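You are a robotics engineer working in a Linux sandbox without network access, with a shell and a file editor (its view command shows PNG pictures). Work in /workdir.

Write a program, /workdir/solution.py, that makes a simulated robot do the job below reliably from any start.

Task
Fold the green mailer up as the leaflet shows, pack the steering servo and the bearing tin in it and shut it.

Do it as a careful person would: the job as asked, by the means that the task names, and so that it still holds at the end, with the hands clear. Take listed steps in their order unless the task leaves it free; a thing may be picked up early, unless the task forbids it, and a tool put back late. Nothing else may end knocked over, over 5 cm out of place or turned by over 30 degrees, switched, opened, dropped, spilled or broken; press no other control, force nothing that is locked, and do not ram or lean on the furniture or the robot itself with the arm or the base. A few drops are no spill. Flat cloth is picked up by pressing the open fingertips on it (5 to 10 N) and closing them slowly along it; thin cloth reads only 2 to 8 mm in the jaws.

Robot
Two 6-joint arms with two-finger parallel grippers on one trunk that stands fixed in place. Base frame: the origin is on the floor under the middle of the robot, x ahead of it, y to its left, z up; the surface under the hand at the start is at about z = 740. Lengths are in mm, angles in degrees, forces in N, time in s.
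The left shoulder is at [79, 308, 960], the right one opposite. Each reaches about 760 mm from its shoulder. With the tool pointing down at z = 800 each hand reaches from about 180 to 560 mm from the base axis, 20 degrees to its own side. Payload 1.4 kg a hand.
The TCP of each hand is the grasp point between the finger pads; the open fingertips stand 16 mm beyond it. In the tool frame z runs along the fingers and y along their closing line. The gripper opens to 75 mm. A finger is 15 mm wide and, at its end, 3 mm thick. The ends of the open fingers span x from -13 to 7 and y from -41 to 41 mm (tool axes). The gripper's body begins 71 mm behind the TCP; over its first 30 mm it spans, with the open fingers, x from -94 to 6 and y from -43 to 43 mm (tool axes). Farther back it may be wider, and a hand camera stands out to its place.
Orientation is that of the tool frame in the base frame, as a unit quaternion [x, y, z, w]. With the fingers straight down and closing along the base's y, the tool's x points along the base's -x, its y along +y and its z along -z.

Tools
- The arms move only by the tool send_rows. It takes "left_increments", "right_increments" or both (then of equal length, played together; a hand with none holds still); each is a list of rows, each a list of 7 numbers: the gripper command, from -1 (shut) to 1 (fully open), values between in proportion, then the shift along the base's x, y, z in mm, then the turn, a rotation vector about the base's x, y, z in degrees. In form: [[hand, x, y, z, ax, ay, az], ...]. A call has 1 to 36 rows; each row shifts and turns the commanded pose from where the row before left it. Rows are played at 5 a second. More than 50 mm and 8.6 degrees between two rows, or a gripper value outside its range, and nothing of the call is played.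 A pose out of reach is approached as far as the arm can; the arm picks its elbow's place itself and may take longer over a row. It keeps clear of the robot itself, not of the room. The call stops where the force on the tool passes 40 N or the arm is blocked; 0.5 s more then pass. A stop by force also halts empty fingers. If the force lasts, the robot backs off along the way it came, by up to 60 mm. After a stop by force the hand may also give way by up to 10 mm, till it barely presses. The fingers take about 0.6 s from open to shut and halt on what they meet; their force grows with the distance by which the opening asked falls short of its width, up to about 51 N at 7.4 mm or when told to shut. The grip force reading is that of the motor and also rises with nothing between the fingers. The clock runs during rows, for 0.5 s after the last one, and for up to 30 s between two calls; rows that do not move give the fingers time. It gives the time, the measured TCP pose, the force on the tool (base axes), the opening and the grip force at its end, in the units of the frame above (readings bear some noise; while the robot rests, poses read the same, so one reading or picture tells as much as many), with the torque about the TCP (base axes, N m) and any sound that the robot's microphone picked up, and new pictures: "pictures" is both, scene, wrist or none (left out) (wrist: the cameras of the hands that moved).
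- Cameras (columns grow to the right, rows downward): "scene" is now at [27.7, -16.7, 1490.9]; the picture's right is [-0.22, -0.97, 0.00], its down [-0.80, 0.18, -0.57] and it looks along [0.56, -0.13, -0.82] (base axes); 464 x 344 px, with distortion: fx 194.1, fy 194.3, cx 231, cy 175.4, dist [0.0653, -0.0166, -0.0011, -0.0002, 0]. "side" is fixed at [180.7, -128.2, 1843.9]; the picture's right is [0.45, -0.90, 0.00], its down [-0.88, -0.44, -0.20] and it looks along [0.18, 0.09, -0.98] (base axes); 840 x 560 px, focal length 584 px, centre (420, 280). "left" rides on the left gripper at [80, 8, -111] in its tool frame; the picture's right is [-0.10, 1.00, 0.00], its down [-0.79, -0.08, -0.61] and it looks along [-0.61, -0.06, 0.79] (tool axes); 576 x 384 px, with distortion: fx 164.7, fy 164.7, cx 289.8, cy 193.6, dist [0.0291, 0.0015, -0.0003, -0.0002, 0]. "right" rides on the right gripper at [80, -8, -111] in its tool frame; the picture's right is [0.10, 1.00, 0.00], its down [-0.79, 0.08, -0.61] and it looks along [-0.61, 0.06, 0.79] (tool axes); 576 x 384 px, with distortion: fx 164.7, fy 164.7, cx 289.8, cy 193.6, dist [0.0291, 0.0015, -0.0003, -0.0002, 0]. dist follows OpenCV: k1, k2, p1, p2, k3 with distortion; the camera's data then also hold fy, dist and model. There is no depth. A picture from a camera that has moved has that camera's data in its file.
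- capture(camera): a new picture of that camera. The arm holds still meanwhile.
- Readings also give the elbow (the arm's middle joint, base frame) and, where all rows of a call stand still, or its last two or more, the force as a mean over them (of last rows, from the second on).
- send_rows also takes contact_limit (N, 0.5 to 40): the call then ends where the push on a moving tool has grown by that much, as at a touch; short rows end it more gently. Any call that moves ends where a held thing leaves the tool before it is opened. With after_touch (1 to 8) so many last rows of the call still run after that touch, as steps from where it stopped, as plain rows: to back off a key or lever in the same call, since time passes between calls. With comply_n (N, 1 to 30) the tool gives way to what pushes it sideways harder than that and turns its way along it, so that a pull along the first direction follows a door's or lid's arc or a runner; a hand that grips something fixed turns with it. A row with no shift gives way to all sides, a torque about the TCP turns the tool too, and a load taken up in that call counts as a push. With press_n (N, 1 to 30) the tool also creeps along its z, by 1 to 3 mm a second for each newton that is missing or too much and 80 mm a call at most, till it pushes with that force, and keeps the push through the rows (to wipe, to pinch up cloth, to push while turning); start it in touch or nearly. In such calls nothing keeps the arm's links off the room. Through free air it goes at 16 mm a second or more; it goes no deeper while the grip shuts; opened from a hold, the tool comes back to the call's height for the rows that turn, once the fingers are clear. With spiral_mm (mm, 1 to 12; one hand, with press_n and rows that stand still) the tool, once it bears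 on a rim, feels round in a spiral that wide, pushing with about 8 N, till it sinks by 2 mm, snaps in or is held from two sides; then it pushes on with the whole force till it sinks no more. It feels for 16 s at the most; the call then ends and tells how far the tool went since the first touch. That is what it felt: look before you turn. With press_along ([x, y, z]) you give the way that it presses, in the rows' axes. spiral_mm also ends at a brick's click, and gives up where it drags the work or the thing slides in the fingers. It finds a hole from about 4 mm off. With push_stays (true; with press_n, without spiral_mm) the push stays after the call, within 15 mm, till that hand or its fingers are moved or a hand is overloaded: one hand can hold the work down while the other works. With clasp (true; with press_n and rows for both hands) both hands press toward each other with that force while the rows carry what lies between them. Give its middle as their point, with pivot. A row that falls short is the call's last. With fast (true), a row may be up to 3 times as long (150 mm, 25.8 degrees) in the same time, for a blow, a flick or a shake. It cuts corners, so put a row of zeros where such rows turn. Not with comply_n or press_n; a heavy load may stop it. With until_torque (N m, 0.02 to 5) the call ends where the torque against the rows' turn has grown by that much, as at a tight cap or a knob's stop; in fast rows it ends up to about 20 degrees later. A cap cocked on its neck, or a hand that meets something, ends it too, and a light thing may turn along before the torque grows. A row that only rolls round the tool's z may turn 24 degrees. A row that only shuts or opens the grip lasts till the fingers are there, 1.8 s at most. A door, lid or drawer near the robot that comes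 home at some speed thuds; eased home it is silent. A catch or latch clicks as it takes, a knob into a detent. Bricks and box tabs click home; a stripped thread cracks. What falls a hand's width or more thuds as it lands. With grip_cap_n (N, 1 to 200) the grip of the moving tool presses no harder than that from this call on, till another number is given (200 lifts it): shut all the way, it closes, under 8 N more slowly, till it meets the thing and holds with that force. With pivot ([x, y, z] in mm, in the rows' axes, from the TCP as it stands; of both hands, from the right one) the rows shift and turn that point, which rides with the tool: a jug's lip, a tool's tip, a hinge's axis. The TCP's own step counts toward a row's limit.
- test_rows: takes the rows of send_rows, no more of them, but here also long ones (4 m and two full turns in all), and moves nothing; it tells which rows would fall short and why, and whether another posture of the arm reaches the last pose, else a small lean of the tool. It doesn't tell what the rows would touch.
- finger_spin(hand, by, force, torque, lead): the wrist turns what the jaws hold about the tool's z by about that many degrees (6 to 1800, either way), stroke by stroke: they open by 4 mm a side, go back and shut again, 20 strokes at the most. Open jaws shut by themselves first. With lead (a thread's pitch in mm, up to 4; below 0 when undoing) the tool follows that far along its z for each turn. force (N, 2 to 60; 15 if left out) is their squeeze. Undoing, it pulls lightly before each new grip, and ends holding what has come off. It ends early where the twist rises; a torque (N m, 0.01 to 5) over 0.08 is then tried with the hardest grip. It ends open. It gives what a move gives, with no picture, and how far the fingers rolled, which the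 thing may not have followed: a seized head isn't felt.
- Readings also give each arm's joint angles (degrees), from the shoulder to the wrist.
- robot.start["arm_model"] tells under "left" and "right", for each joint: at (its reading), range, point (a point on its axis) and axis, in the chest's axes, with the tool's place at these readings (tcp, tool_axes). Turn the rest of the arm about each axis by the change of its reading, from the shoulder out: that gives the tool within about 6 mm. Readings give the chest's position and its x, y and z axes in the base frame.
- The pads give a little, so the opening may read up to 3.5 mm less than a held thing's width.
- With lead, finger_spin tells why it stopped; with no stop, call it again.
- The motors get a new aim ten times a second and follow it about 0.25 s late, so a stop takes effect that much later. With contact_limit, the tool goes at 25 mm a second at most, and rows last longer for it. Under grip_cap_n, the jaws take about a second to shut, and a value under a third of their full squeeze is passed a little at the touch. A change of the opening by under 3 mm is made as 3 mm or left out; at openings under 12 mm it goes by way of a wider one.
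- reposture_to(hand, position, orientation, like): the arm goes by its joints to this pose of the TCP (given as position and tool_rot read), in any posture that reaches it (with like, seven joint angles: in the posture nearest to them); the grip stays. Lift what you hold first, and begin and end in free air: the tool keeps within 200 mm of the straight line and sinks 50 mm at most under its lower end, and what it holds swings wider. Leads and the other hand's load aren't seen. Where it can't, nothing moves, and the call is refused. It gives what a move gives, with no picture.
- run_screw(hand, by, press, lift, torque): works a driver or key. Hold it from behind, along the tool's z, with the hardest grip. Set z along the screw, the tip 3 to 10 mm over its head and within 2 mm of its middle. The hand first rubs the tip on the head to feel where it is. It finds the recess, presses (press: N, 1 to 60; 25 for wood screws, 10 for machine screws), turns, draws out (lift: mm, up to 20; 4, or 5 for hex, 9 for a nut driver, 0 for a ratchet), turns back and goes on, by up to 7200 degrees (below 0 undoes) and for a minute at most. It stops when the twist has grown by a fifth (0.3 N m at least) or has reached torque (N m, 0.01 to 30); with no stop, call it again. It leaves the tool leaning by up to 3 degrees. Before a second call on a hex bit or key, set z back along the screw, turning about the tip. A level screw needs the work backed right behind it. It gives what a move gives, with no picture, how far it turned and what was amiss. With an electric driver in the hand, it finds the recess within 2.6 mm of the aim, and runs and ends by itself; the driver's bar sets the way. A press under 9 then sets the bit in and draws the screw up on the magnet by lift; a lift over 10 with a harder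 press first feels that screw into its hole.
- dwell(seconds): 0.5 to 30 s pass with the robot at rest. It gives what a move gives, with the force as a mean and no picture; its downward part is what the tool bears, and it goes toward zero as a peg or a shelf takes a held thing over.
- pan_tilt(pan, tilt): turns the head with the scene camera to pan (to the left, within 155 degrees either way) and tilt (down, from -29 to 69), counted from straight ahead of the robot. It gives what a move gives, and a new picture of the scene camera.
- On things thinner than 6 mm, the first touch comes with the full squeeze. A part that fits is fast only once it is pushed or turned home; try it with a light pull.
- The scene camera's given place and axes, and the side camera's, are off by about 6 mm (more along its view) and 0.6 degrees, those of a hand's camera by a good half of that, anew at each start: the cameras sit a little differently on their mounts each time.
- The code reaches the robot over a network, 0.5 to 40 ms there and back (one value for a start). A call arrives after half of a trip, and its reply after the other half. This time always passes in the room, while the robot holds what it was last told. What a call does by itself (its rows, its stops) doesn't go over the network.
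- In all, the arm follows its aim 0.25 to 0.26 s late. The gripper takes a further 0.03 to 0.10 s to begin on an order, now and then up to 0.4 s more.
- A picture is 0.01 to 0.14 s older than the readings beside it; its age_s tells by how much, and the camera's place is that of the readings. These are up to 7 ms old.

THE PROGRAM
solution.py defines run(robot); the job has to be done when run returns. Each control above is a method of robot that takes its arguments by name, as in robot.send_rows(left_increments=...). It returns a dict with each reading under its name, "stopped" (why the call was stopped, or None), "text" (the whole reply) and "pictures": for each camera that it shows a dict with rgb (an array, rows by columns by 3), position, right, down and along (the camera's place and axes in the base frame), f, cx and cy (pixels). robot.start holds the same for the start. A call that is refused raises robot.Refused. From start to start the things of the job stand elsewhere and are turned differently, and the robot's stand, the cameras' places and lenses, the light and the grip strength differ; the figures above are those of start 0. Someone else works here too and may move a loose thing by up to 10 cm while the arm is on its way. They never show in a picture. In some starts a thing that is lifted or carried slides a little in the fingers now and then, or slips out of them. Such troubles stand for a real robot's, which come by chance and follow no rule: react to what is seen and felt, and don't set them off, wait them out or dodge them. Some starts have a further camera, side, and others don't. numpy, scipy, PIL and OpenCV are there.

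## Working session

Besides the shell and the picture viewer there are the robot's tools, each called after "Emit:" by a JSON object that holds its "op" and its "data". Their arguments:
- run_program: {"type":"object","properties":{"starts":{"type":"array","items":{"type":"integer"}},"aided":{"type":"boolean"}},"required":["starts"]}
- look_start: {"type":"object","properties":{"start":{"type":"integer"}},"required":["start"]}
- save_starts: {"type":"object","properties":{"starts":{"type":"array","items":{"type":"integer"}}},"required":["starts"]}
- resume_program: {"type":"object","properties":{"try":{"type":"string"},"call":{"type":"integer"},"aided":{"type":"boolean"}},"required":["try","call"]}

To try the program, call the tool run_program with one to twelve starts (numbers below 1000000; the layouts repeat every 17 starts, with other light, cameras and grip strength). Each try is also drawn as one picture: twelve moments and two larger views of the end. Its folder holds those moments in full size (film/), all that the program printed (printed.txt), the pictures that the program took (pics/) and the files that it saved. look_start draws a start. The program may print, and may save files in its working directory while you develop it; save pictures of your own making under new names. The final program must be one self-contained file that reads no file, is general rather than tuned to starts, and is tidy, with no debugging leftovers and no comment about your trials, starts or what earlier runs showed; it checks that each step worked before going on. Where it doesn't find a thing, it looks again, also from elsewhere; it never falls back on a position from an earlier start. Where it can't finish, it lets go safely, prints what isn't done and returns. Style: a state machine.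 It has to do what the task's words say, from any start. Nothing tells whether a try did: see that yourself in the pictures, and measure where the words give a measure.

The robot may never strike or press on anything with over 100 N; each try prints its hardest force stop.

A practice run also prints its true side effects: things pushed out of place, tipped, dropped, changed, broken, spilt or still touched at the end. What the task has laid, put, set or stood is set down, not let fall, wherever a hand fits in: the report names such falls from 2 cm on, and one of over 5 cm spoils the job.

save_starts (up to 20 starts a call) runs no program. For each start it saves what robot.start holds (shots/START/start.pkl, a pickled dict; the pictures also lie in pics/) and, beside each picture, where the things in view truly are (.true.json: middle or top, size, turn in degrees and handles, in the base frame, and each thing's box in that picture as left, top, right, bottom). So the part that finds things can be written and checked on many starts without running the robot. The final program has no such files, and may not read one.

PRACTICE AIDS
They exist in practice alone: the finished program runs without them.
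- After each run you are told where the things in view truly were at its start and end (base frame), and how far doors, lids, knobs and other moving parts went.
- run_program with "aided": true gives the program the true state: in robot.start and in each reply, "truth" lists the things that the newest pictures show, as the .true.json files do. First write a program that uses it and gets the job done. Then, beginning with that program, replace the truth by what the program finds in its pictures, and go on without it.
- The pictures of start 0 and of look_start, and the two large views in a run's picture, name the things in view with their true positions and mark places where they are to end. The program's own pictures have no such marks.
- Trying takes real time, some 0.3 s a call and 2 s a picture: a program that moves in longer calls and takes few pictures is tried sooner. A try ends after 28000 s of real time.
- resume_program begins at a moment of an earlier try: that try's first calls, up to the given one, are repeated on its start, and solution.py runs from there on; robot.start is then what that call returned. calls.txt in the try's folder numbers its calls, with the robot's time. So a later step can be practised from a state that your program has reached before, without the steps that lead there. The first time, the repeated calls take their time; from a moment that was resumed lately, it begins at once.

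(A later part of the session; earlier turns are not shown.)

```bash
cd /workdir && cat src/b_card.py src/c_arm.py src/d_sight.py
```

```text
# ------------------------------------------------------------------ the mailer
# Its own frame: x along the base to the right, y toward the lid, z up from the table.

CARD = 3.0


def mirrored(half):
    return half + [(-x, y) for x, y in reversed(half)]


def build_panels():
    """name: (parent, point on the crease, crease axis, outline in the flat blank)"""
    corner = [(52.5 + 22 * np.cos(a), 248.5 + 22 * np.sin(a)) for a in np.radians([0, 22, 45, 68, 90])]
    notch = [(10.5, -113), (9.1, -107.8), (5.2, -103.9)]
    panels = {
        "base": (None, (0, 0), EX, mirrored([(90.7, -54), (90.7, 54)])),
        "front": ("base", (0, -54), -EX, mirrored([(0.1, -102.5)] + notch[::-1] + [(87.4, -113), (87.4, -54)])),
        "back": ("base", (0, 54), EX, mirrored([(87.4, 54), (87.4, 113)])),
        "lid": ("back", (0, 113), EX, mirrored([(79.2, 113), (79.2, 217.5)])),
        "tuck": ("lid", (0, 217.5), EX, mirrored([(74.5, 217.5)] + corner)),
    }
    ear = [(87.4, 57), (133, 57), (137, 61), (137, 96), (112, 110), (87.4, 111)]
    wing = [(79.2, 116), (90, 118), (102, 125.5), (115, 139), (129, 160), (129, 193), (79.2, 210.5)]
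    for s, side in ((1, "R"), (-1, "L")):
        parts = {
            "outer": ("base", 90.7, [(90.7, -54.5), (149.9, -54.5), (149.9, 54.5), (90.7, 54.5)]),
            "top": ("outer" + side, 149.9, [(149.9, -51), (156.6, -51), (156.6, 51), (149.9, 51)]),
            "inner": ("top" + side, 156.6, [(156.6, -51), (214, -48), (214, 48), (156.6, 51)]),
            "front_ear": ("front", 87.4, [(x, -y) for x, y in reversed(ear)]),
            "back_ear": ("back", 87.4, ear),
            "wing": ("lid", 79.2, wing),
        }
        for name, (parent, x, outline) in parts.items():
            panels[name + side] = (parent, (s * x, 0), -s * EY, [(s * a, b) for a, b in outline[::s]])
    return panels


PANELS = build_panels()
NAMES = list(PANELS)
CREASES = NAMES[1:]
LOCKED = dict(outer=89.6, top=81, inner=99, front_ear=89.5, back_ear=89.5)  # a finished side
CREASE_LENGTHS = dict(front=175, back=175, lid=158, front_ear=54, back_ear=54)


def lineage(name):
    return [] if name == "base" else lineage(PANELS[name][0]) + [name]


def sample_outline(outline, pitch):
    """Points along an outline and the direction of the edge at each."""
    points, tangents = [], []
    for a, b in zip(outline, outline[1:] + outline[:1]):
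        a, b = vec(*a, 0), vec(*b, 0)
        n = max(1, round(norm(b - a) / pitch))
        points += [a + (b - a) * (i + 0.5) / n for i in range(n)]
        tangents += [unit(b - a)] * n
    return np.array(points), np.array(tangents)


def fine_outline(outline):
    points = []
    for a, b in zip(outline, outline[1:] + outline[:1]):
        n = int(np.hypot(b[0] - a[0], b[1] - a[1]) // 25) + 1
        points += list(np.linspace(vec(*a, 0), vec(*b, 0), n, endpoint=False))
    return np.array(points)


EDGES = {name: sample_outline(panel[3], 4.0) for name, panel in PANELS.items()}
OUTLINES = {name: fine_outline(panel[3]) for name, panel in PANELS.items()}


class Mailer:
    """Where the mailer lies and how far each crease is folded. Tipped, it rests on its back wall instead of its base."""

    tipped = False

    def __init__(self, origin, yaw, angles=None, tipped=False):
        self.origin, self.yaw, self.tipped = np.array(origin, float), float(yaw), tipped
        self.angles = dict(angles or dict.fromkeys(CREASES, 0.0))

    def copy(self, **angles):
        return Mailer(self.origin, self.yaw, {**self.angles, **angles}, self.tipped)

    def moved(self, x, y, yaw):
        return Mailer(self.origin + vec(x, y, 0), self.yaw + yaw, self.angles, self.tipped)

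    def is_raised(self, panel):
        return abs(self.angles[panel]) > 3 or sum(self.angles[name] for name in lineage(panel)) > 20

    @property
    def axes(self):
        return turn(EZ, self.yaw)

    def to_world(self, point):
        return np.asarray(point, float) @ self.axes.T + self.origin

    def to_own(self, point):
        return (np.asarray(point, float) - self.origin) @ self.axes

    def placements(self):
        """For each panel the rotation and shift that take the flat blank to the world."""
        tilt, heel = turn(-EX, self.angles["back"] * self.tipped), vec(*PANELS["back"][1], CARD / 2)
        placed = {"base": (self.axes @ tilt, self.to_world(heel - tilt @ heel))}
        for name in CREASES:
            parent, point, axis, _ = PANELS[name]
            rot, shift = placed[parent]
            fold, pivot = turn(axis, self.angles[name]), vec(*point, CARD / 2)
            placed[name] = (rot @ fold, shift + rot @ (pivot - fold @ pivot))
        return placed

    def point(self, panel, x, y, z=0):
        """Where a point of the flat blank is now."""
        rot, shift = self.placements()[panel]
        return rot @ vec(x, y, z) + shift

    def normal(self, panel):
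        """The way that a panel's inner face looks."""
        return self.placements()[panel][0][:, 2]

    def crease(self, name):
        """A point on the crease and the axis that it folds about."""
        parent, point, axis, _ = PANELS[name]
        rot, shift = self.placements()[parent]
        return rot @ vec(*point, CARD / 2) + shift, rot @ axis

    def cloud(self):
        """Points all over the card."""
        rims = [EDGES[name][0][::2] @ rot.T + shift for name, (rot, shift) in self.placements().items()]
        return np.vstack([rim.mean(0) + share * (rim - rim.mean(0)) for rim in rims for share in (1, 0.75, 0.5, 0.2)])

    def outlines(self):
        return [(OUTLINES[name] + CARD / 2 * EZ) @ rot.T + shift for name, (rot, shift) in self.placements().items()]


# ------------------------------------------------------------------ the arms

JOINTS = [0, 1, 3, 4, 5, 6]
SOFTNESS = np.degrees(1 / vec(80, 80, 80, 15, 15, 10))  # degrees that a motor gives for each N m
FLEX = vec(0.04, 0.04, 0.04, 0.6, 0.5, 0.6)  # and the joint beyond the motor
DEADBAND = vec(0.33, 1.05, 0.7, 0.7, 0.74, 0.58)  # degrees that a joint trails by friction
JITTER = vec(0.12, 0.18, 0.22, 0.25, 0.25, 0.5)  # misses too small to mend
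BACKLASH = vec(0.2, 0.08, 0.04, 0.07, 0.07, 0.09)
TIP = vec(-1, 0, 16)  # midway between the fingertips, in the tool frame
CAMERA = vec(87, 0, -136)  # the middle of the hand camera's housing, from TIP
WRIST = vec(-43, 0, -256)
STAND = 170  # how far ahead the robot's own stand reaches
SIDE = 500  # how far to its side a hand goes of its own accord; the table may end at a wall
# Balls, from TIP, that cover a finger and the hand's body: x, y, z and radius.
FINGER = np.array([(0, 2, -4, 7), (-6, 3, -16, 13), (-14, 5, -31, 15), (-36, 7, -46, 15), (-5, 7, -50, 14), (-66, 10, -62, 15)])
PALM = np.array([(x, y, -85, 24) for x in (-75, -43, -11) for y in (-27, 27)] + [(-43, 0, -130, 35), (35, 0, -142, 18), (*CAMERA, 33)])

# How an arm truly stands: joint offsets, sag of joints 2, 4 and 5, shift and tilt of the
# shoulder, shift and turn of the hand's camera. What is expected, and how far it may be off.
ERRORS_EXPECTED = vec(*[0] * 6, 0.07, 0.35, -0.45, 0, 0, 0, 0, -0.2, *[0] * 6)
ERRORS_SPREAD = vec(1, 1, 1, 4, 3, 4, 0.03, 0.2, 0.2, 20, 4, 4, 0.15, 0.2, 3, 3, 3, 0.3, 0.3, 0.3)


def turns(axis, degrees):
    k, a = skew(axis), np.radians(degrees)[:, None, None]
    return np.eye(3) + np.sin(a) * k + (1 - np.cos(a)) * (k @ k)


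class Arm:
    """Kinematics of one arm. Joint angles come as rows; poses are those of TIP."""

    def __init__(self, hand, start):
        model, chest = start["arm_model"][hand], vec(*start["chest position"])
        self.hand = hand
        self.at = vec(*model["at"])[JOINTS]
        self.limits = np.array(model["range"])[JOINTS]
        self.points = np.array(model["point"])[JOINTS] + chest
        self.axes = [unit(a) for a in np.array(model["axis"])[JOINTS]]
        self.tool = Rotation.from_matrix(np.transpose(model["tool_axes"])).as_matrix()
        self.tip = model["tcp"] + chest + self.tool @ TIP
        tip, axes = self.read_pose(start)
        camera = View(start["pictures"][hand])
        self.mount = axes.T @ (camera.position - tip), axes.T @ camera.axes
        self.errors = ERRORS_EXPECTED.copy()

    def read_pose(self, reply):
        axes = Rotation.from_quat(reply[self.hand + "_tool_rot"]).as_matrix()
        return reply[self.hand + "_position"] + axes @ TIP, axes

    def chain(self, q):
        """Tip, tool axes, and each joint's place and axis for an arm without errors."""
        rot, shift = np.tile(np.eye(3), (len(q), 1, 1)), np.zeros((len(q), 3))
        places, axes = [], []
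        for point, axis, angle in zip(self.points, self.axes, (q - self.at).T):
            places.append(rot @ point + shift)
            axes.append(rot @ axis)
            rot = rot @ turns(axis, angle)
            shift = places[-1] - rot @ point
        return rot @ self.tip + shift, rot @ self.tool, np.stack(places, 1), np.stack(axes, 1)

    def unchain(self, tips, tools):
        """Joint angles for poses of an arm without errors, and the room left to the joints' ends."""
        q = np.tile(vec(0, 35, 85, 55, 90, 0), (len(tips), 1))
        out = tips - 150 * tools[:, :, 2] - self.points[0]
        q[:, 0] = np.degrees(np.arctan2(out[:, 1], out[:, 0])) * self.axes[0][2]
        for _ in range(60):
            tip, tool, places, axes = self.chain(q)
            miss = np.hstack([tips - tip, 200 * np.radians(to_rotvec(tools @ tool.transpose(0, 2, 1)))])
            if abs(miss).max() < 0.01:
                break
            jac = np.concatenate([np.cross(axes, tip[:, None] - places), 200 * axes], 2)
            normal = jac @ jac.transpose(0, 2, 1) + 25 * np.eye(6)
            step = np.degrees(np.linalg.solve(normal, jac @ miss[..., None]))[..., 0]
            q += step / np.maximum(1, abs(step).max(1, keepdims=True) / 20)
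        q[:, 5] = wrap(q[:, 5])
        room = np.minimum(q - self.limits[:, 0], self.limits[:, 1] - q).min(1)
        return q, np.where(abs(miss).max(1) < 0.5, room, -99)

    def sag(self, q):
        tip, tool, places, axes = self.chain(q)
        middles = np.concatenate([(places[:, 1:5] + places[:, 2:]) / 2, (tip + tool @ vec(-40, 0, -106))[:, None]], 1)
        weights = vec(1.5, 1, 0.45, 0.4, 0.7)[:, None] * -9.81e-3 * EZ
        bent = np.zeros_like(q)
        for j, give in zip((1, 3, 4), self.errors[6:9]):
            moment = np.cross(middles[:, j - 1:] - places[:, j, None], weights[j - 1:]).sum(1)
            bent[:, j] = give * (moment * axes[:, j]).sum(1)
        return bent

    def shoulder(self):
        tilt = from_rotvec([*self.errors[12:14], 0])
        return tilt, self.errors[9:12] + self.points[0] - tilt @ self.points[0]

    def pose(self, q):
        """Where the hand truly is at these motor angles."""
        tip, tool, _, _ = self.chain(q + self.errors[:6] + self.sag(q))
        tilt, shift = self.shoulder()
        return tip @ tilt.T + shift, tilt @ tool

    def camera(self, q):
        tip, tool = self.pose(q)
        return tip + tool @ (self.mount[0] + self.errors[14:17]), tool @ from_rotvec(self.errors[17:]) @ self.mount[1]

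    def solve(self, tips, tools):
        """Motor angles that truly put the hand at these poses, and the room left to the joints' ends."""
        tilt, shift = self.shoulder()
        q, room = self.unchain((np.array(tips) - shift) @ tilt, tilt.T @ np.array(tools))
        q = q - self.errors[:6] - self.sag(q)
        return q, np.where(room > -99, np.minimum(q - self.limits[:, 0], self.limits[:, 1] - q).min(1), room)

    def balls(self, q, openings):
        """Middles and radii of balls that cover the hand and the forearm, in all of these postures."""
        (tips, tools), places = self.pose(q), self.chain(q)[2]
        fingers = [(FINGER[:, :3] + openings[:, None, None] / 2 * EY) * vec(1, s, 1) for s in (1, -1)]
        own = np.concatenate([*fingers, np.tile(PALM[:, :3], (len(q), 1, 1))], 1)
        forearm = np.linspace(places[:, 3], places[:, 2], 6, axis=1)
        middles = np.concatenate([tips[:, None] + own @ tools.transpose(0, 2, 1), places[:, 4:], forearm], 1)
        return middles.reshape(-1, 3), np.tile(np.r_[FINGER[:, 3], FINGER[:, 3], PALM[:, 3], 36, 32, [44] * 6], len(q))

    def torques(self, q, loads):
        """What each joint has to exert, in N m, for the tip to exert these forces and moments."""
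        tip, _, places, axes = self.chain(q)
        return (np.concatenate([np.cross(axes, tip[:, None] - places), axes], 2) @ loads[..., None])[..., 0] / 1000


# ------------------------------------------------------------------ seeing

def washed(brightness):
    """How much of its colour a camera leaves to something this bright."""
    return np.interp(brightness, [215, 235, 255], [1, 0.8, 0.4]).astype(np.float32)


class View:
    """A picture with its camera."""

    def __init__(self, picture):
        self.position = np.array(picture["position"], float)
        self.axes = Rotation.from_matrix(np.transpose([picture[k] for k in ("right", "down", "along")])).as_matrix()
        self.focal = vec(picture["f"], picture.get("fy", picture["f"]))
        self.centre = vec(picture["cx"], picture["cy"])
        self.dist = np.array(picture.get("dist", np.zeros(5)), float)
        self.rgb = picture["rgb"].astype(np.float32)
        self.size = vec(*self.rgb.shape[1::-1])
        red, green, blue = cv2.split(cv2.GaussianBlur(self.rgb, (0, 0), 0.8))
        total = red + green + blue + 25
        self.red = self.rgb[..., 0].copy()
        self.green, self.warm = (green - np.maximum(red, blue)) / total, (red - blue) / total
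        tint = self.warm / washed(green)
        woody = (self.green < 0.01) & (tint > 0.06) & (total > 200)
        spots = level_grid((320, 580), (-500, 500), TABLE, 10)
        columns, rows = self.project(spots[self.shows(spots)]).astype(int).T
        wood = np.transpose([tint[rows, columns], green[rows, columns]])[woody[rows, columns]]
        wood_tint, wood_light = np.median(wood, 0) if len(wood) else (0.13, 170)
        self.pallor = wood_tint * washed(cv2.blur(green, (25, 25))) - self.warm
        self.light = green / wood_light  # this and pallor are against the table's wood
        self.card = self.green > 0.025
        self.wood = (abs(self.green + 0.055) < 0.065) & (tint > wood_tint - 0.045) & (self.light > 0.35)
        self.evidence = np.select([self.card, self.wood, self.light > 0.45], [1, -1, -0.5], 0).astype(np.float32)

    def ignore(self, decoys):
        """Takes green at these pixels for no sign of the mailer."""
        self.evidence[decoys & self.card] = 0

    def project(self, points):
        own = (points - self.position) @ self.axes
        flat = own[..., :2] / np.maximum(own[..., 2:], 5)
        r2 = np.minimum((flat * flat).sum(-1, keepdims=True), 6)
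        k1, k2, p1, p2, _ = self.dist
        bent = flat * (1 + k1 * r2 + k2 * r2 * r2 + 2 * (flat @ vec(p2, p1))[..., None]) + r2 * vec(p2, p1)
        return np.clip(bent * self.focal + self.centre, -4000, 4000)
< truncated lines 304-317 >
...e, pixels):
    return cv2.remap(image, pixels.astype(np.float32), None, cv2.INTER_LINEAR, borderValue=0)


def cover(mailer, view):
    """The pixels that the mailer covers, at twice the picture's size."""
    mask = np.zeros((int(view.size[1] * 2), int(view.size[0] * 2)), np.uint8)
    for name, (rot, shift) in mailer.placements().items():
        faces = [view.project((OUTLINES[name] + z * EZ) @ rot.T + shift) for z in (0, CARD)]
        a, b = [np.round((face * 2 + 0.5) * 8).astype(np.int32) for face in faces]
        for polygon in [a, b, *np.stack([a, np.roll(a, 1, 0), np.roll(b, 1, 0), b], 1)]:
            cv2.fillPoly(mask, [polygon], 255, shift=3)
    return mask


def decoys_in(view, mailer):
    """Where the view shows green that isn't the mailer, such as the leaflet's drawings."""
    own = cv2.dilate(cover(mailer, view), np.ones((11, 11)))[::2, ::2] > 0
    return cv2.dilate((view.card & ~own).astype(np.uint8), np.ones((3, 3))) > 0


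def silhouette(mailer, view):
    """Points on the mailer's outline in the picture: panel, place, pixel and outward normal."""
    mask, found = cover(mailer, view), []
    for index, (name, (rot, shift)) in enumerate(mailer.placements().items()):
        points, tangents = EDGES[name]
        low, tangents = points @ rot.T + shift, tangents @ rot.T
        high = low + CARD * rot[:, 2]
        at_low, at_high = view.project(low), view.project(high)
        normals = (view.project(low + 0.5 * tangents) - at_low)[:, ::-1] * [1, -1]
        normals /= norm(normals, axis=1, keepdims=True) + 1e-9
        outward = view.project(low + 0.5 * np.cross(tangents, rot[:, 2])) - at_low
        normals *= np.sign((outward * normals).sum(1, keepdims=True))
        upper = ((at_high - at_low) * normals).sum(1, keepdims=True) > 0
        places, pixels = np.where(upper, high, low), np.where(upper, at_high, at_low)
        beyond = pixels[:, None] + normals[:, None] * vec(1.2, 2.5, 4)[:, None]
        keep = view.shows(places) & (sample(mask, beyond * 2 + 0.5) < 60).all(1)
        found.append((np.full(keep.sum(), index), places[keep], pixels[keep], normals[keep]))
    return [np.concatenate(part) for part in zip(*found)]


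def find_outline(view, pixels, normals, reach):
    """How far along each normal green card gives way to something lighter, and whether it does."""
    steps = np.arange(-reach - 3, reach + 3.01, 0.5)
    line = pixels[:, None] + normals[:, None] * steps[:, None]
    evidence, red = sample(view.evidence, line), sample(view.red, line)
    card, table = evidence > 0.5, evidence < -0.4
    c = np.arange(6, len(steps) - 6)
    rise = red[:, c + 1] - red[:, c - 1]
    edge = (card[:, c - 6] | card[:, c - 4]) & table[:, c + 4] & table[:, c + 6]
    edge &= (rise >= np.roll(rise, 1, 1)) & (rise >= np.roll(rise, -1, 1))
    edge &= (rise > 0.2 * (red[:, c + 5] - red[:, c - 5])) & (red[:, c + 5] > 1.25 * red[:, c - 5])
    nearest = c[np.where(edge, abs(steps[c]), 1e3).argmin(1)]
    window = red[np.arange(len(pixels))[:, None], nearest[:, None] + np.arange(-5, 6)]
    dark, light = window[:, :2].mean(1, keepdims=True), window[:, -2:].mean(1, keepdims=True)
    share = np.clip((window[:, 2:-2] - dark) / np.maximum(light - dark, 1), 0, 1)
    return steps[nearest] + 1.75 - 0.5 * share.sum(1), edge.any(1)


def robust_step(jacobian, misses, scale, spread, drift):
    """A Gauss-Newton step that discounts outliers. The unknowns are already drift from their expected values."""
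    prior, step = np.diag(1 / spread**2), np.zeros(len(spread))
    for widen in (3, 1, 1, 1, 1):
        weights = 0.25 / (scale**2 + ((misses - jacobian @ step) / widen) ** 2)
        information = jacobian.T @ (jacobian * weights[:, None]) + prior
        step = np.linalg.solve(information, jacobian.T @ (weights * misses) - prior @ drift)
    return step, information


def place_camera(mailer, view, reaches, shift, tilt):
    """Moves the view's camera, by about shift and tilt, till the mailer's outline fits. Gives the covariance, or None."""
    position, axes, drift, spread = view.position, view.axes, np.zeros(7), np.repeat([shift, tilt, 0.3], [3, 3, 1])
    for reach in reaches:
        _, places, pixels, normals = silhouette(mailer, view)
        if len(places) < 60:
            return None
        misses, seen = find_outline(view, pixels, normals, reach)
        places, misses = places[seen], misses[seen] - drift[6]
        gradient = view.gradient(places, normals[seen])
        jacobian = np.hstack([-gradient, -np.radians(np.cross(places - view.position, gradient)), np.ones((len(places), 1))])
        step, information = robust_step(jacobian, misses, max(0.5, reach / 6), spread, drift)
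        drift += step
        view.position, view.axes = position + drift[:3], from_rotvec(drift[3:6]) @ axes
    if (abs(misses - jacobian @ step) < 0.7).sum() < max(100, 0.7 * len(misses)):
        return None
    return np.linalg.inv(information)[:6, :6]


def levers(mailer, panels, places, creases):
    """How each place moves with the mailer's x, y and yaw and with each of these creases."""
    moves = [np.broadcast_to(EX, places.shape), np.broadcast_to(EY, places.shape), np.radians(np.cross(EZ, places - mailer.origin))]
    for name in creases:
        point, axis = mailer.crease(name)
        carried = np.array([name in lineage(other) for other in NAMES])[panels] - 1.0 * (mailer.tipped and name == "back")
        moves.append(np.radians(np.cross(axis, places - point)) * carried[:, None])
    return np.stack(moves, 2)


def track(mailer, views, creases=(), reaches=(20, 14, 10, 6, 4, 3, 3)):
    """Fits the mailer's place and the angles of these creases to the views."""
    own = 3 + len(creases)
    spread = np.concatenate([vec(15, 15, 6), np.full(len(creases), 15.0)] + [vec(0.7, 0.7, 0.7, 0.15, 0.15, 0.15, 0.3)] * len(views))
    drift, fitted = np.zeros(len(spread)), mailer
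    for reach in reaches:
        blocks, all_misses = [], []
        for i, view in enumerate(views):
            panels, places, pixels, normals = silhouette(fitted, view)
            if not len(places):
                continue
            misses, seen = find_outline(view, pixels, normals, reach)
            panels, places, gradient = panels[seen], places[seen], view.gradient(places[seen], normals[seen])
            block, camera = np.zeros((len(places), len(spread))), slice(own + 7 * i, own + 7 * i + 7)
            block[:, :own] = (gradient[:, None] @ levers(fitted, panels, places, creases))[:, 0]
            block[:, camera] = np.hstack([-gradient, -np.radians(np.cross(places - view.position, gradient)), np.ones((len(places), 1))])
            blocks.append(block)
            all_misses.append(misses[seen] - block[:, camera] @ drift[camera])
        step, information = robust_step(np.vstack(blocks), np.concatenate(all_misses), max(0.5, reach / 6), spread, drift)
        drift += step
        fitted = mailer.moved(*drift[:3])
        for name, change in zip(creases, drift[3:]):
            fitted.angles[name] = np.clip(fitted.angles[name] + change, -8, 100)
    return fitted


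def agreement(mailer, views):
    """Square millimetres of card that the views show where this mailer would be, less what they show else."""
    outlines, total = mailer.outlines(), 0
    points, cuts = np.vstack(outlines), np.cumsum([len(outline) for outline in outlines])[:-1]
    for view in views:
        mask = np.zeros(view.evidence.shape, np.uint8)
        for polygon in np.split(np.round(view.project(points) * 8).astype(np.int32), cuts):
            cv2.fillPoly(mask, [polygon], 1, shift=3)
        pixel = 1.2 * (view.position[2] - TABLE) / view.focal[0]
        total += cv2.mean(view.evidence, mask)[0] * cv2.countNonZero(mask) * pixel**2
    return total


def search_place(mailer, views):
    """Shifts and turns the mailer, by ever smaller steps, while it agrees better with the views."""
    score = agreement(mailer, views)
    for step in (32, 16, 8, 4, 2):
        for _ in range(12):
            options = [mailer.moved(*(sign * step * e)) for e in np.diag([1, 1, 0.4]) for sign in (1, -1)]
            scores = [agreement(option, views) for option in options]
            if max(scores) <= score:
                break
            mailer, score = options[np.argmax(scores)], max(scores)
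    return mailer


def search_creases(mailer, views, creases):
    """Tries these creases at every angle. Each keeps its angle unless another agrees clearly better."""
    expected = mailer.angles
    for name in creases * 2:
        options = [mailer] + [mailer.copy(**{name: angle}) for angle in range(0, 91, 6)]
        doubt = 70 if mailer.is_raised(name) else 200
        mailer = max(options, key=lambda m: agreement(m, views) - doubt * abs(m.angles[name] - expected[name]) ** 0.5)
    return mailer


def recognise(guesses, views, doubtful, fixed):
    """The mailer as the views show it, from the best of these guesses. Doubtful creases may be at any angle."""
    found = [search_place(search_creases(search_place(guess, views), views, doubtful), views) for guess in guesses]
    best = found[np.argmax([agreement(mailer, views) - 400 * rank for rank, mailer in enumerate(found)])]
    free = [name for name in CREASES if best.is_raised(name) and name not in fixed and "top" not in name]
    return track(best, views, free, (8, 6, 4, 3, 3))


def share_seen(mailer, views):
    """Of what the views show where the mailer is meant to be, how much is card rather than table."""
    masks = [cv2.erode(cover(mailer, view), np.ones((5, 5)))[::2, ::2] > 0 for view in views]
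    card = sum(view.card[mask].sum() for view, mask in zip(views, masks))
    return card / (card + sum(view.wood[mask].sum() for view, mask in zip(views, masks)) + 50)


def top_view(view, image, grid):
    """The image laid out on a level grid of places."""
    return sample(image.astype(np.float32), np.where(view.shows(grid, 0)[..., None], view.project(grid), -9))


def level_grid(xs, ys, height, pitch):
    return np.stack(np.meshgrid(np.arange(*xs, pitch), np.arange(*ys, pitch), [height], indexing="ij"), -1)[:, :, 0]


def stencil(outlines, pitch, half):
    """A square grid, half cells from its middle to each side, that is 1 within the outlines."""
    shape = np.zeros((2 * half + 1,) * 2, np.uint8)
    for outline in outlines:
        cv2.fillPoly(shape, [np.round((outline[:, 1::-1] / pitch + half) * 8).astype(np.int32)], 1, shift=3)
    return shape


def find_blank(view):
    """The flat blank's rough place, and how well it matches, up to 1."""
    pitch, half = 5, 62
    grid = level_grid(*FIELD, TABLE + CARD, pitch)
    plan = np.pad(top_view(view, 1.0 * view.card - view.wood, grid), half)
    best = (-np.inf,)
    for yaw in range(-180, 180, 3):
        shape = stencil(Mailer([0, 0, 0], yaw).outlines(), pitch, half)
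        pattern = (2.0 * shape - cv2.dilate(shape, np.ones((7, 7)))).astype(np.float32)
        _, score, _, (column, row) = cv2.minMaxLoc(cv2.matchTemplate(plan, pattern, cv2.TM_CCORR))
        best = max(best, (score / abs(pattern).sum(), yaw, row, column))
    score, yaw, row, column = best
    return Mailer(grid[row, column] - CARD * EZ, yaw), score


class Table:
    """Where the table's top is free: from near to far in its middle, and by how much around each place."""

    def __init__(self, view, mailer, things):
        pitch = 5
        self.grid = level_grid(*FIELD, TABLE, pitch)
        blank = cv2.dilate(cover(mailer, view), np.ones((13, 13)))[::2, ::2] > 0
        free = top_view(view, view.wood | blank, self.grid) > 0.5
        for place in [thing.place for thing in things if thing.place is not None]:
            free |= norm(self.grid - place, axis=2) < 55
        free = cv2.medianBlur(free.astype(np.uint8), 5)
        self.room = cv2.distanceTransform(free, cv2.DIST_L2, 3) * pitch
        xs, taken = self.grid[:, 0, 0], free[:, abs(self.grid[0, :, 1]) < 180].mean(1) < 0.9
        middle = mailer.origin[0] + 70
        self.near, self.far = xs[taken & (xs < middle)].max(initial=0), xs[taken & (xs > middle)].min(initial=xs[-1])


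class Thing:
    """A thing to be packed. Its solid is given by points around its middle, lying with its length along x."""

    def __init__(self, name, solid, narrowest, round_):
        self.name, self.solid, self.narrowest, self.round = name, np.array(solid, float), narrowest, round_
        self.place, self.yaw, self.match = None, 0.0, 0.0

    def marks(self, view):
        """Two maps of the picture: where it looks like the thing, and where it shows the thing's own sign."""
        if self.round:
            nearby, share = [cv2.blur(np.float32(image), (101, 101)) for image in (view.pallor * view.wood, view.wood)]
            pale = np.clip((view.pallor - nearby / (share + 0.05) - 0.02) / 0.03, 0, 1) * ~view.card
            return pale * (view.light > 0.3), pale * (view.light > 0.5)
        dark = np.clip((0.7 - view.light) / 0.25, 0, 1) * ~view.card
        return dark, (view.green < -0.13) & (view.warm > 0.15)

    def spot(self, view, around, span, pitch, enough=0.42):
        """Looks for the thing within span of a place, and tells whether it is there. If not, its place is unknown."""
        half, middle = int(56 / pitch), vec(*around[:2], TABLE + self.solid[:, 2].mean())
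        across = vec(-1, 1) * (span + half * pitch)
        grid = level_grid(middle[0] + across, middle[1] + across, middle[2], pitch)
        like, sign, ground = [top_view(view, image, grid) for image in (*self.marks(view), view.wood | view.card)]
        best = (-np.inf,)
        for yaw in [0] if self.round else range(0, 180, 4):
            rays = self.solid @ turn(EZ, yaw).T + vec(*middle[:2], TABLE) - view.position
            shadow = (view.position + rays * (middle - view.position)[2] / rays[:, 2:] - middle)[:, :2]
            inside = stencil([cv2.convexHull(shadow.astype(np.float32))[:, 0]], pitch, half)
            away = cv2.distanceTransform(1 - inside, cv2.DIST_L2, 3) * pitch
            rim, ring = (away > 0) & (away < 10), (away > 14) & (away < 26)
            means = [cv2.matchTemplate(image, (zone / zone.sum()).astype(np.float32), cv2.TM_CCORR)
                     for image, zone in ((like, inside), (like, rim), (sign, inside), (ground, ring))]
            match = (means[0] - means[1]) * np.minimum(means[2] / 0.08, 1) * np.minimum(means[3] + 0.1, 1) ** 3
            _, score, _, (column, row) = cv2.minMaxLoc(match)
            best = max(best, (score, yaw, row, column))
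        self.match, self.yaw, row, column = best
        self.place = vec(*grid[row + half, column + half, :2], TABLE) if self.match > enough else None
        return self.place is not None


def things_to_pack():
    servo = [(x, y, z) for x in (-21, 21) for y in (-14, 14) for z in (0, 20)]
    tin = [(23 * np.cos(a), 23 * np.sin(a), 16) for a in np.radians(range(0, 360, 15))]
    return [Thing("steering servo", servo, 14, False), Thing("bearing tin", tin, 35, True)]
```

```bash
cd /workdir && cat src/e_rig.py src/f_bench.py
```

```text
# ------------------------------------------------------------------ moving

class Trouble(Exception):
    """A step went wrong; the hands have to get clear and the scene be looked at anew."""


def load(force, lever=(0, 0, 0)):
    """Force and moment about TIP of a force that the hand exerts at lever from TIP."""
    return np.concatenate([force, np.cross(lever, force)])


class Way(NamedTuple):
    """A waypoint of TIP. What is left out stays as it was; push is the force, or load, that the hand is to exert."""
    tip: object = None
    tool: object = None
    opening: object = None
    push: object = None
    rows: object = None


class Hand(Arm):
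    """An arm with what it was last told. Commands lead the aim by the joints' friction and by the push."""

    def __init__(self, hand, start):
        super().__init__(hand, start)
        self.side, self.mark = (1, "L") if hand == "left" else (-1, "R")
        self.usual_lead = np.zeros(6)
        self.opening = start[hand + "_gripper_width"]
        self.restart(start)

    def restart(self, reply):
        self.sent = *self.read_pose(reply), self.opening
        self.heading, self.lead, self.push = np.zeros(6), np.zeros(6), np.zeros(6)
        self.read(reply)
        self.aim = self.motors.copy()

    def read(self, reply):
        tip, tool = self.read_pose(reply)
        self.motors = self.unchain(tip[None], tool[None])[0][0]
        self.width, self.force = reply[self.hand + "_gripper_width"], vec(*reply[self.hand + "_wrist_force"])

    @property
    def angles(self):
        return self.motors - BACKLASH * self.heading - FLEX * self.torques(self.motors[None], self.push[None])[0]

    def now(self):
        return [part[0] for part in self.pose(self.angles[None])]

    def aimed(self):
        return [part[0] for part in self.pose(self.aim[None])]

    def miss(self):
        return self.now()[0] - self.aimed()[0]

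    def reaches(self, ways, room=2):
        return self.solve([w.tip for w in ways], [w.tool for w in ways])[1].min() > room

    def eased(self, tip, tool, opening=None):
        """A waypoint in free air, moved off the stand and the wall, and turned as far as the arm needs to reach it."""
        camera, wrist = tip + tool @ CAMERA, tip + tool @ WRIST
        tip = tip + max(0, STAND + 55 - camera[0]) * (camera[2] < 970) * EX
        tip = tip - max(0, max(self.side * camera[1], self.side * wrist[1]) + 40 - SIDE) * self.side * EY
        reach = (tip - self.points[0]) * vec(1, 1, 0)
        to_easiest = to_rotvec(frame(unit(reach) * norm(reach / 620) ** 2 - EZ, -reach) @ tool.T)
        tools = [turn(np.cross(reach, EZ), angle) @ tool for angle in range(0, 25, 4)]
        tools += [from_rotvec(share * to_easiest) @ tool for share in np.linspace(0.1, 1, 10)]
        room = self.solve([tip] * len(tools), tools)[1]
        return Way(tip, tools[np.minimum(room, 7).argmax()], opening)

    def trace(self, ways, pace, swing):
        """Joint angles, opening and push for each row of a way through these waypoints.

        Where a joint would come to its end, the fingers lean a little away from the shoulder."""
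        (tip, tool), opening, push, steps = self.aimed(), self.opening, self.push, []
        for way in ways:
            shift = np.zeros(3) if way.tip is None else way.tip - tip
            twist = np.zeros(3) if way.tool is None else to_rotvec(way.tool @ tool.T)
            widen = 0 if way.opening is None else way.opening - opening
            press = np.zeros(6) if way.push is None else np.pad(way.push, (0, 6 - len(way.push))) - push
            rows = way.rows or int(max(norm(shift) / pace, norm(twist) / swing, abs(widen) / 25, norm(press[:3]) / 5)) + 1
            for share in np.arange(1, rows + 1) / rows:
                steps.append((tip + share * shift, from_rotvec(share * twist) @ tool, opening + share * widen, push + share * press))
            tip, tool, opening, push = steps[-1]
        tips, tools, openings, pushes = map(np.array, zip(*steps))
        q, room = self.solve(tips, tools)
        for _ in range(6):
            tight = room < 1
            if tight.any():
                tools[tight] = [turn(np.cross(tip - self.points[0], EZ), 2) @ tool for tip, tool in zip(tips[tight], tools[tight])]
                q[tight], room[tight] = self.solve(tips[tight], tools[tight])
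        if room.min() < 0:
            raise Trouble(f"the {self.hand} hand can't reach {tips[room.argmin()].round()}")
        return q, openings, pushes

    def command(self, q, openings, pushes):
        """The poses to command for the joints to go along q."""
        leads = []
        for target in q:
            travel = target - self.aim
            self.heading = np.clip(self.heading + travel / 0.2, -1, 1)
            self.lead = self.usual_lead + (self.lead - self.usual_lead) * np.exp(-abs(travel) / 3)
            self.aim = target
            leads.append(self.lead + (DEADBAND + BACKLASH) * self.heading)
        commanded = np.clip(q + leads + (SOFTNESS + FLEX) * self.torques(q, pushes), self.limits[:, 0] + 0.7, self.limits[:, 1] - 0.7)
        self.opening, self.push = openings[-1], pushes[-1]
        return list(zip(*self.chain(commanded)[:2], openings))

    def rows(self, poses):
        """Rows for send_rows that lead through these commanded poses."""
        rows = []
        for tip, tool, opening in poses:
            shift = tip - self.sent[0] - (tool - self.sent[1]) @ TIP
            rows.append([np.clip(opening / 37.5 - 1, -1, 1), *shift, *to_rotvec(tool @ self.sent[1].T)])
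            self.sent = tip, tool, opening
        return rows

    def mend(self):
        """Changes the leads so that each joint makes up what it lacks of its aim."""
        lack = self.aim - self.angles
        lacking = abs(lack) > JITTER
        self.usual_lead += 0.15 * lack * (abs(self.heading) > 0.9)
        self.lead += lack * np.where(np.sign(lack) * self.heading > 0.9, 1, 0.7) * lacking
        self.heading = np.where(lacking, np.sign(lack), self.heading)


class Rig:
    """Both hands, the cameras and the microphone."""

    def __init__(self, robot):
        self.robot = robot
        self.hands = [Hand(name, robot.start) for name in HANDS]
        self.scene_camera, self.heard = None, ""

    def take(self, reply):
        self.heard += str(reply.get("heard", ""))
        for hand in self.hands:
            hand.read(reply)
        short = [value for key, value in reply.items() if "out of reach" in key]
        if reply["stopped"] or short:
            for hand in self.hands:
                hand.restart(reply)
            raise Trouble(reply["stopped"] or short[0])

    def move(self, paths, pace=30, swing=7, **options):
        """Takes each hand of paths through its waypoints, at so many millimetres and degrees a row."""
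        traces = {hand: hand.trace(ways, pace, swing) for hand, ways in paths.items()}
        count = max(len(q) for q, _, _ in traces.values())
        self.play({hand: hand.command(*[np.concatenate([part, part[[-1] * (count - len(part))]]) for part in trace])
                   for hand, trace in traces.items()}, **options)

    def play(self, plans, **options):
        """Sends commanded poses. Card that gives way in the jaws stops a call as a lost load does; it then goes on."""
        rows = np.array([hand.rows(poses) for hand, poses in plans.items()])
        splits = np.maximum(norm(rows[..., 1:4], axis=2) / 49, norm(rows[..., 4:], axis=2) / 8.4).max(0).astype(int) + 1
        rows[..., 1:] /= splits[:, None]
        rows, sources = np.repeat(rows, splits, 1), np.repeat(np.arange(len(splits)), splits)
        for first in range(0, len(sources), 36):
            parts = {hand.hand + "_increments": part[first:first + 36].tolist() for hand, part in zip(plans, rows)}
            reply = self.robot.send_rows(**parts, **options)
            if "left the tool" in (reply["stopped"] or ""):
                row = re.search(r"row (\d+)", reply["stopped"])
                played = sources[min(first + int(row[1]) - 1, len(sources) - 1)] if row else -1
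                return self.resume(reply, {hand: poses[played:] for hand, poses in plans.items()}, options)
            self.take(reply)

    def resume(self, reply, plans, options):
        resting = {hand: [hand.sent] * 2 for hand in self.hands if hand not in plans}
        self.take({**reply, "stopped": None})
        for hand in self.hands:
            hand.sent = *hand.read_pose(reply), hand.opening
        if resting:
            self.play(resting)
        self.play(plans, **options)

    def settle(self, hands, within=1.5):
        """Brings hands that are in free air right onto their aims."""
        self.move({hand: [Way(rows=1)] for hand in hands})
        for _ in range(4):
            misses = {hand: norm(hand.miss()) for hand in hands}
            off = [hand for hand in hands if misses[hand] > within]
            if max(misses.values()) > 15:
                raise Trouble("something is in the way")
            if not off:
                return
            for hand in off:
                hand.mend()
            self.move({hand: [Way(rows=2)] for hand in off})

    def wait(self, seconds):
        self.take(self.robot.dwell(seconds=seconds))

    def look(self, hand):
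        view = View(self.robot.capture(camera=hand.hand)["pictures"][hand.hand])
        view.position, view.axes = [part[0] for part in hand.camera(hand.angles[None])]
        return view

    def survey(self):
        view = View(self.robot.capture(camera="scene")["pictures"]["scene"])
        if self.scene_camera:
            view.position, view.axes, decoys = self.scene_camera
            view.ignore(decoys)
        return view

    def aim_head(self, pan, tilt):
        self.scene_camera = None
        self.take(self.robot.pan_tilt(pan=pan, tilt=tilt))


def calibrate(hands, sightings, mailer):
    """Fits the arms' errors and the blank's place to sightings: hand, joint angles, view and covariance.

    Each sighting's camera was fitted to the blank as it lies in mailer. Gives the blank and the typical miss."""
    size = len(ERRORS_EXPECTED)
    slack = np.diag(vec(0.5, 0.5, 0.5, 0.1, 0.1, 0.1) ** 2)
    groups = []
    for hand in hands:
        own = [s for s in sightings if s[0] is hand]
        if own:
            groups.append((hand, np.array([s[1] for s in own]), mailer.to_own([s[2].position for s in own]),
                           mailer.axes.T @ np.array([s[2].axes for s in own]),
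                           np.array([np.linalg.inv(np.linalg.cholesky(s[3] + slack)) for s in own])))

    def moved(x):
        return Mailer(mailer.origin + x[-4:-1] * vec(10, 10, 1), mailer.yaw + 1.5 * x[-1])

    def misses(x):
        blank, parts = moved(x), []
        for i, (hand, q, positions, axes, whiten) in enumerate(groups):
            hand.errors = ERRORS_EXPECTED + ERRORS_SPREAD * x[i * size:(i + 1) * size]
            position, rot = hand.camera(q)
            miss = np.hstack([blank.to_world(positions) - position, to_rotvec(blank.axes @ axes @ rot.transpose(0, 2, 1))])
            parts.append((whiten @ miss[..., None]).ravel())
        return np.concatenate(parts + [x])

    x = least_squares(misses, np.zeros(len(groups) * size + 4), method="lm", xtol=1e-4).x
    return moved(x), np.sqrt(np.mean(misses(x)[:-len(x)] ** 2))


# ------------------------------------------------------------------ what all steps share

RELAXED = np.zeros(3)
FULL_GRIP = 200
LEAFLET_SLOPE = 0.2  # it stands at the back of the table and leans away
DETOURS = [vec(x, 0, z) for x, z in ((0, 0), (0, 35), (-35, 0), (-35, 35), (0, 70), (-70, 0), (-70, 50), (0, 110), (35, 35))]


def stand_off(tool, normal):
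    """How far the shut fingertips reach from TIP along a normal."""
    return 6 * abs(tool[:, 0] @ normal) + 3 * abs(tool[:, 1] @ normal)


def toward(axis, way):
    """The axis or its opposite, whichever points along the way."""
    return axis if axis @ way > 0 else -axis


class Bench:
    """The rig, what is known of the table and the things on it, and the moves that all steps are made of."""

    def __init__(self, robot):
        self.rig = Rig(robot)
        self.left, self.right = self.hands = self.rig.hands
        self.mailer, self.table, self.things = None, None, things_to_pack()
        self.locked = set()  # the hands whose side walls have clicked home
        self.last_seen, self.upset = dict.fromkeys(CREASES, 0), False
        self.held = None  # a hand, the thing in it and where it was taken
        self.packed = {}  # the things seen in the box, and where they lie along it

    def other(self, hand):
        return self.right if hand is self.left else self.left

    def lid_side(self):
        """The hand that the lid points to while the mailer lies sideways."""
        return self.left if self.mailer.axes[1, 1] > 0 else self.right

    def outward(self, hand):
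        """The way from the box to a hand's side, while the lid is at the back."""
        return -hand.side * self.mailer.axes[:, 0]

    def lean(self, hand, inward, ahead, bearing):
        """A posture that is square to the mailer."""
        return turn(EZ, (self.mailer.yaw + 45) % 90 - 45) @ posture(hand.side, inward, ahead, bearing)

    def go(self, hand, *ways, **options):
        self.rig.move({hand: ways}, **options)

    def clearance(self, hand, ways):
        """How near the hand comes, along these waypoints, to the card, the robot and what stands at the back."""
        try:
            middles, radii = hand.balls(*hand.trace(ways, 20, 7)[:2])
        except Trouble:
            return -np.inf
        other, (x, y, z) = self.other(hand), middles.T
        their_middles, their_radii = other.balls(other.aim[None], vec(other.opening))
        gaps = [(norm(middles[:, None] - their_middles, axis=2) - their_radii).min(1) - 15, z - TABLE + 15,
                np.hypot(np.maximum(x - STAND, 0), np.maximum(abs(z - 882) - 13, 0))]
        if self.mailer:
            gaps.append(cKDTree(self.mailer.cloud()).query(middles)[0])
            gaps.append(np.maximum(self.table.far + LEAFLET_SLOPE * (z - TABLE) - x, abs(y) - 260))
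        return (np.min(gaps, 0) - radii).min()

    def route(self, hand, before, first, last, after):
        """Waypoints from first to last, straight or by the least detour that keeps clear, between other waypoints."""
        best = (-np.inf, [*before, first, last, *after])
        for rank, detour in enumerate(DETOURS):
            middle = [hand.eased(way.tip + detour, way.tool, way.opening) for way in (first, last)] if rank else []
            ways = [*before, first, *middle, last, *after]
            score = min(self.clearance(hand, ways), 25) - rank
            if score > best[0]:
                best = score, ways
            if best[0] >= 24 - rank:
                break
        return best[1]

    def withdraw(self, goals):
        """Draws each hand back along its fingers, then out to its side, then to its goal."""
        paths = {}
        for hand, goal in goals.items():
            tip, tool = hand.aimed()
            clear = tip - tool[:, 2] * np.clip((TABLE + 80 - tip[2]) / max(-tool[2, 2], 0.1), 0, 130)
            aside = vec(min(clear[0], 400), goal.tip[1], max(clear[2], goal.tip[2] - 30))
            paths[hand] = self.route(hand, [Way(push=RELAXED)], hand.eased(clear, tool), hand.eased(aside, tool), [goal, Way(rows=2)])
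        self.rig.move(paths, pace=40, grip_cap_n=FULL_GRIP)

    def park(self, *hands):
        """Takes hands out of the scene camera's view of the table."""
        self.withdraw({hand: Way(vec(240, 440 * hand.side, TABLE + 210), posture(hand.side, 0, 0, 0)) for hand in hands})

    def stand_by(self, *hands):
        """Takes hands to where their cameras see all of the mailer, and no wall edge-on for both."""
        m, goals = self.mailer, {}
        for hand in hands:
            out = 230 + 70 * max(0, hand.side * m.axes[1, 1]) + max(0, hand.side * m.origin[1])
            ahead, lean = (80, (35, 12, 42)) if hand is self.right and m.axes[0, 1] > 0.7 else (-20, (25, 15, 0))
            spot = vec(np.clip(m.origin[0], 355, 420) + ahead, hand.side * out, TABLE + 130)
            goals[hand] = hand.eased(spot, posture(hand.side, *lean))
        self.withdraw(goals)

    def observe(self, *hands):
        """Finds the mailer's place and creases anew. Gives the scene camera's view."""
        self.stand_by(*hands)
        views = [self.rig.survey()] + [self.rig.look(hand) for hand in hands]
        fixed = [name + hand.mark for hand in self.locked for name in LOCKED] + ["front", "back"] * bool(self.locked)
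        changed = {name: angle for name, angle in self.last_seen.items() if abs(angle - self.mailer.angles[name]) > 3}
        doubtful = [name for name in CREASES if name not in fixed and (self.upset or name in changed)]
        guesses = [self.mailer] + [self.mailer.copy(**{name: changed[name] for name in doubtful if name in changed})] * bool(changed)
        found = recognise(guesses, views, doubtful, fixed)
        if share_seen(found, views) < 0.93 and found.angles["front"] > 45 and not self.locked:
            m = self.mailer
            found = recognise([Mailer(m.origin, m.yaw, {**m.angles, "back": back}, not m.tipped) for back in (15, 30)], views, ["back"], fixed)
        if share_seen(found, views) < 0.93:
            raise Trouble("the mailer doesn't look as expected")
        self.mailer, self.last_seen, self.upset = found, dict(found.angles), False
        return views[0]

    def confirm(self, hand):
        """Checks with a hand's camera that the mailer still lies where it was seen."""
        views = [self.rig.look(hand)]
        found = search_place(self.mailer, views)
        better = agreement(found, views) > 1.07 * agreement(self.mailer, views) + 500
        if better and norm(found.origin - self.mailer.origin) + 2 * abs(found.yaw - self.mailer.yaw) > 10:
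            raise Trouble("the mailer has moved")

    def approach(self, hand, tip, tool, opening):
        """Turns the hand where it stands, then brings it in."""
        first, last = hand.eased(hand.aimed()[0], tool, opening), hand.eased(tip, tool)
        self.go(hand, *self.route(hand, [], first, last, [Way(rows=2)]), pace=40)

    def descend(self, hand, tip, tool, run_up):
        """Comes down from above and along the fingers to a place just short of a touch."""
        self.go(hand, Way(tip - run_up * tool[:, 2], tool), Way(tip, rows=4), Way(rows=1))
        self.rig.settle([hand])

    def press(self, hand, spot, tool, force, check=True):
        """Holds the card down at a spot with shut fingers."""
        self.approach(hand, spot + 85 * EZ, tool, 0)
        if check:
            self.confirm(hand)
        self.go(hand, Way(spot + 8 * EZ, tool, rows=5), Way(rows=1))
        self.rig.settle([hand], 2.5)
        self.go(hand, Way(spot, rows=2), Way(push=-force * EZ), Way(rows=1))

    def lift_off(self, hand, height):
        """Ends a press and draws the hand back along its fingers."""
        tip, tool = hand.aimed()
        back = [tip + 5 * EZ + tool[:, 2] * rise / tool[2, 2] for rise in (3, height - 5)]
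        self.go(hand, Way(push=RELAXED, rows=4), Way(back[0], rows=2), hand.eased(back[1], tool))

    def grip_front(self, hand, x, depth, tool, opening=40, upright=False, cap=FULL_GRIP, check=True):
        """Takes the front wall by its faces, and sets it upright if asked. Gives the place of the grip."""
        m = self.mailer
        spot = m.point("front", x, depth - 113, CARD / 2)
        above = spot - (depth + 14) * tool[:, 2]
        self.approach(hand, vec(*(above - 25 * tool[:, 2])[:2], TABLE + 100), tool, opening)
        if check:
            self.confirm(hand)
        self.descend(hand, above, tool, 25)
        if upright:
            m.angles["front"] = 88
        held = m.point("front", x, depth - 113, CARD / 2)
        self.go(hand, Way(spot, rows=4), Way(held, opening=0, rows=3), Way(rows=3), grip_cap_n=cap)
        if not 1 < hand.width < 9:
            raise Trouble("the front wall isn't in the jaws")
        return held

    def release_front(self, hand):
        tip, tool = hand.aimed()
        self.go(hand, Way(push=RELAXED, rows=2), Way(opening=26, rows=3), Way(tip - 40 * tool[:, 2]), grip_cap_n=FULL_GRIP)

    def behind(self, crease, angle, panel, x, y, tool, effort=1, gap=0):
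        """A waypoint with the shut fingers on a panel's outer face, pushing a crease to that angle."""
        m = self.mailer.copy(**{crease: angle})
        spot, normal, (pivot, axis) = m.point(panel, x, y), m.normal(panel), m.crease(crease)
        tip = spot - normal * (stand_off(tool, normal) + gap)
        tip[2] = max(tip[2], TABLE + 1 + stand_off(tool, EZ))
        moment = CREASE_LENGTHS[crease.rstrip("RL")] * 1.3 * np.radians(0.45 * angle + 4)
        return Way(tip, tool, push=effort * normal * moment / (np.cross(spot - pivot, normal) @ axis), rows=1)

    def tipping(self, crease, tip, tool, follow):
        """Waypoints, by angle and force, that tip the box about a crease whose panel is held down."""
        pivot, axis = self.mailer.crease(crease)

        def way(angle, force):
            lever = turn(-axis, angle) @ (tip - pivot)
            return Way(pivot + lever, turn(-axis, follow * angle) @ tool, push=force * unit(np.cross(-axis, lever)), rows=1)
        return way
```

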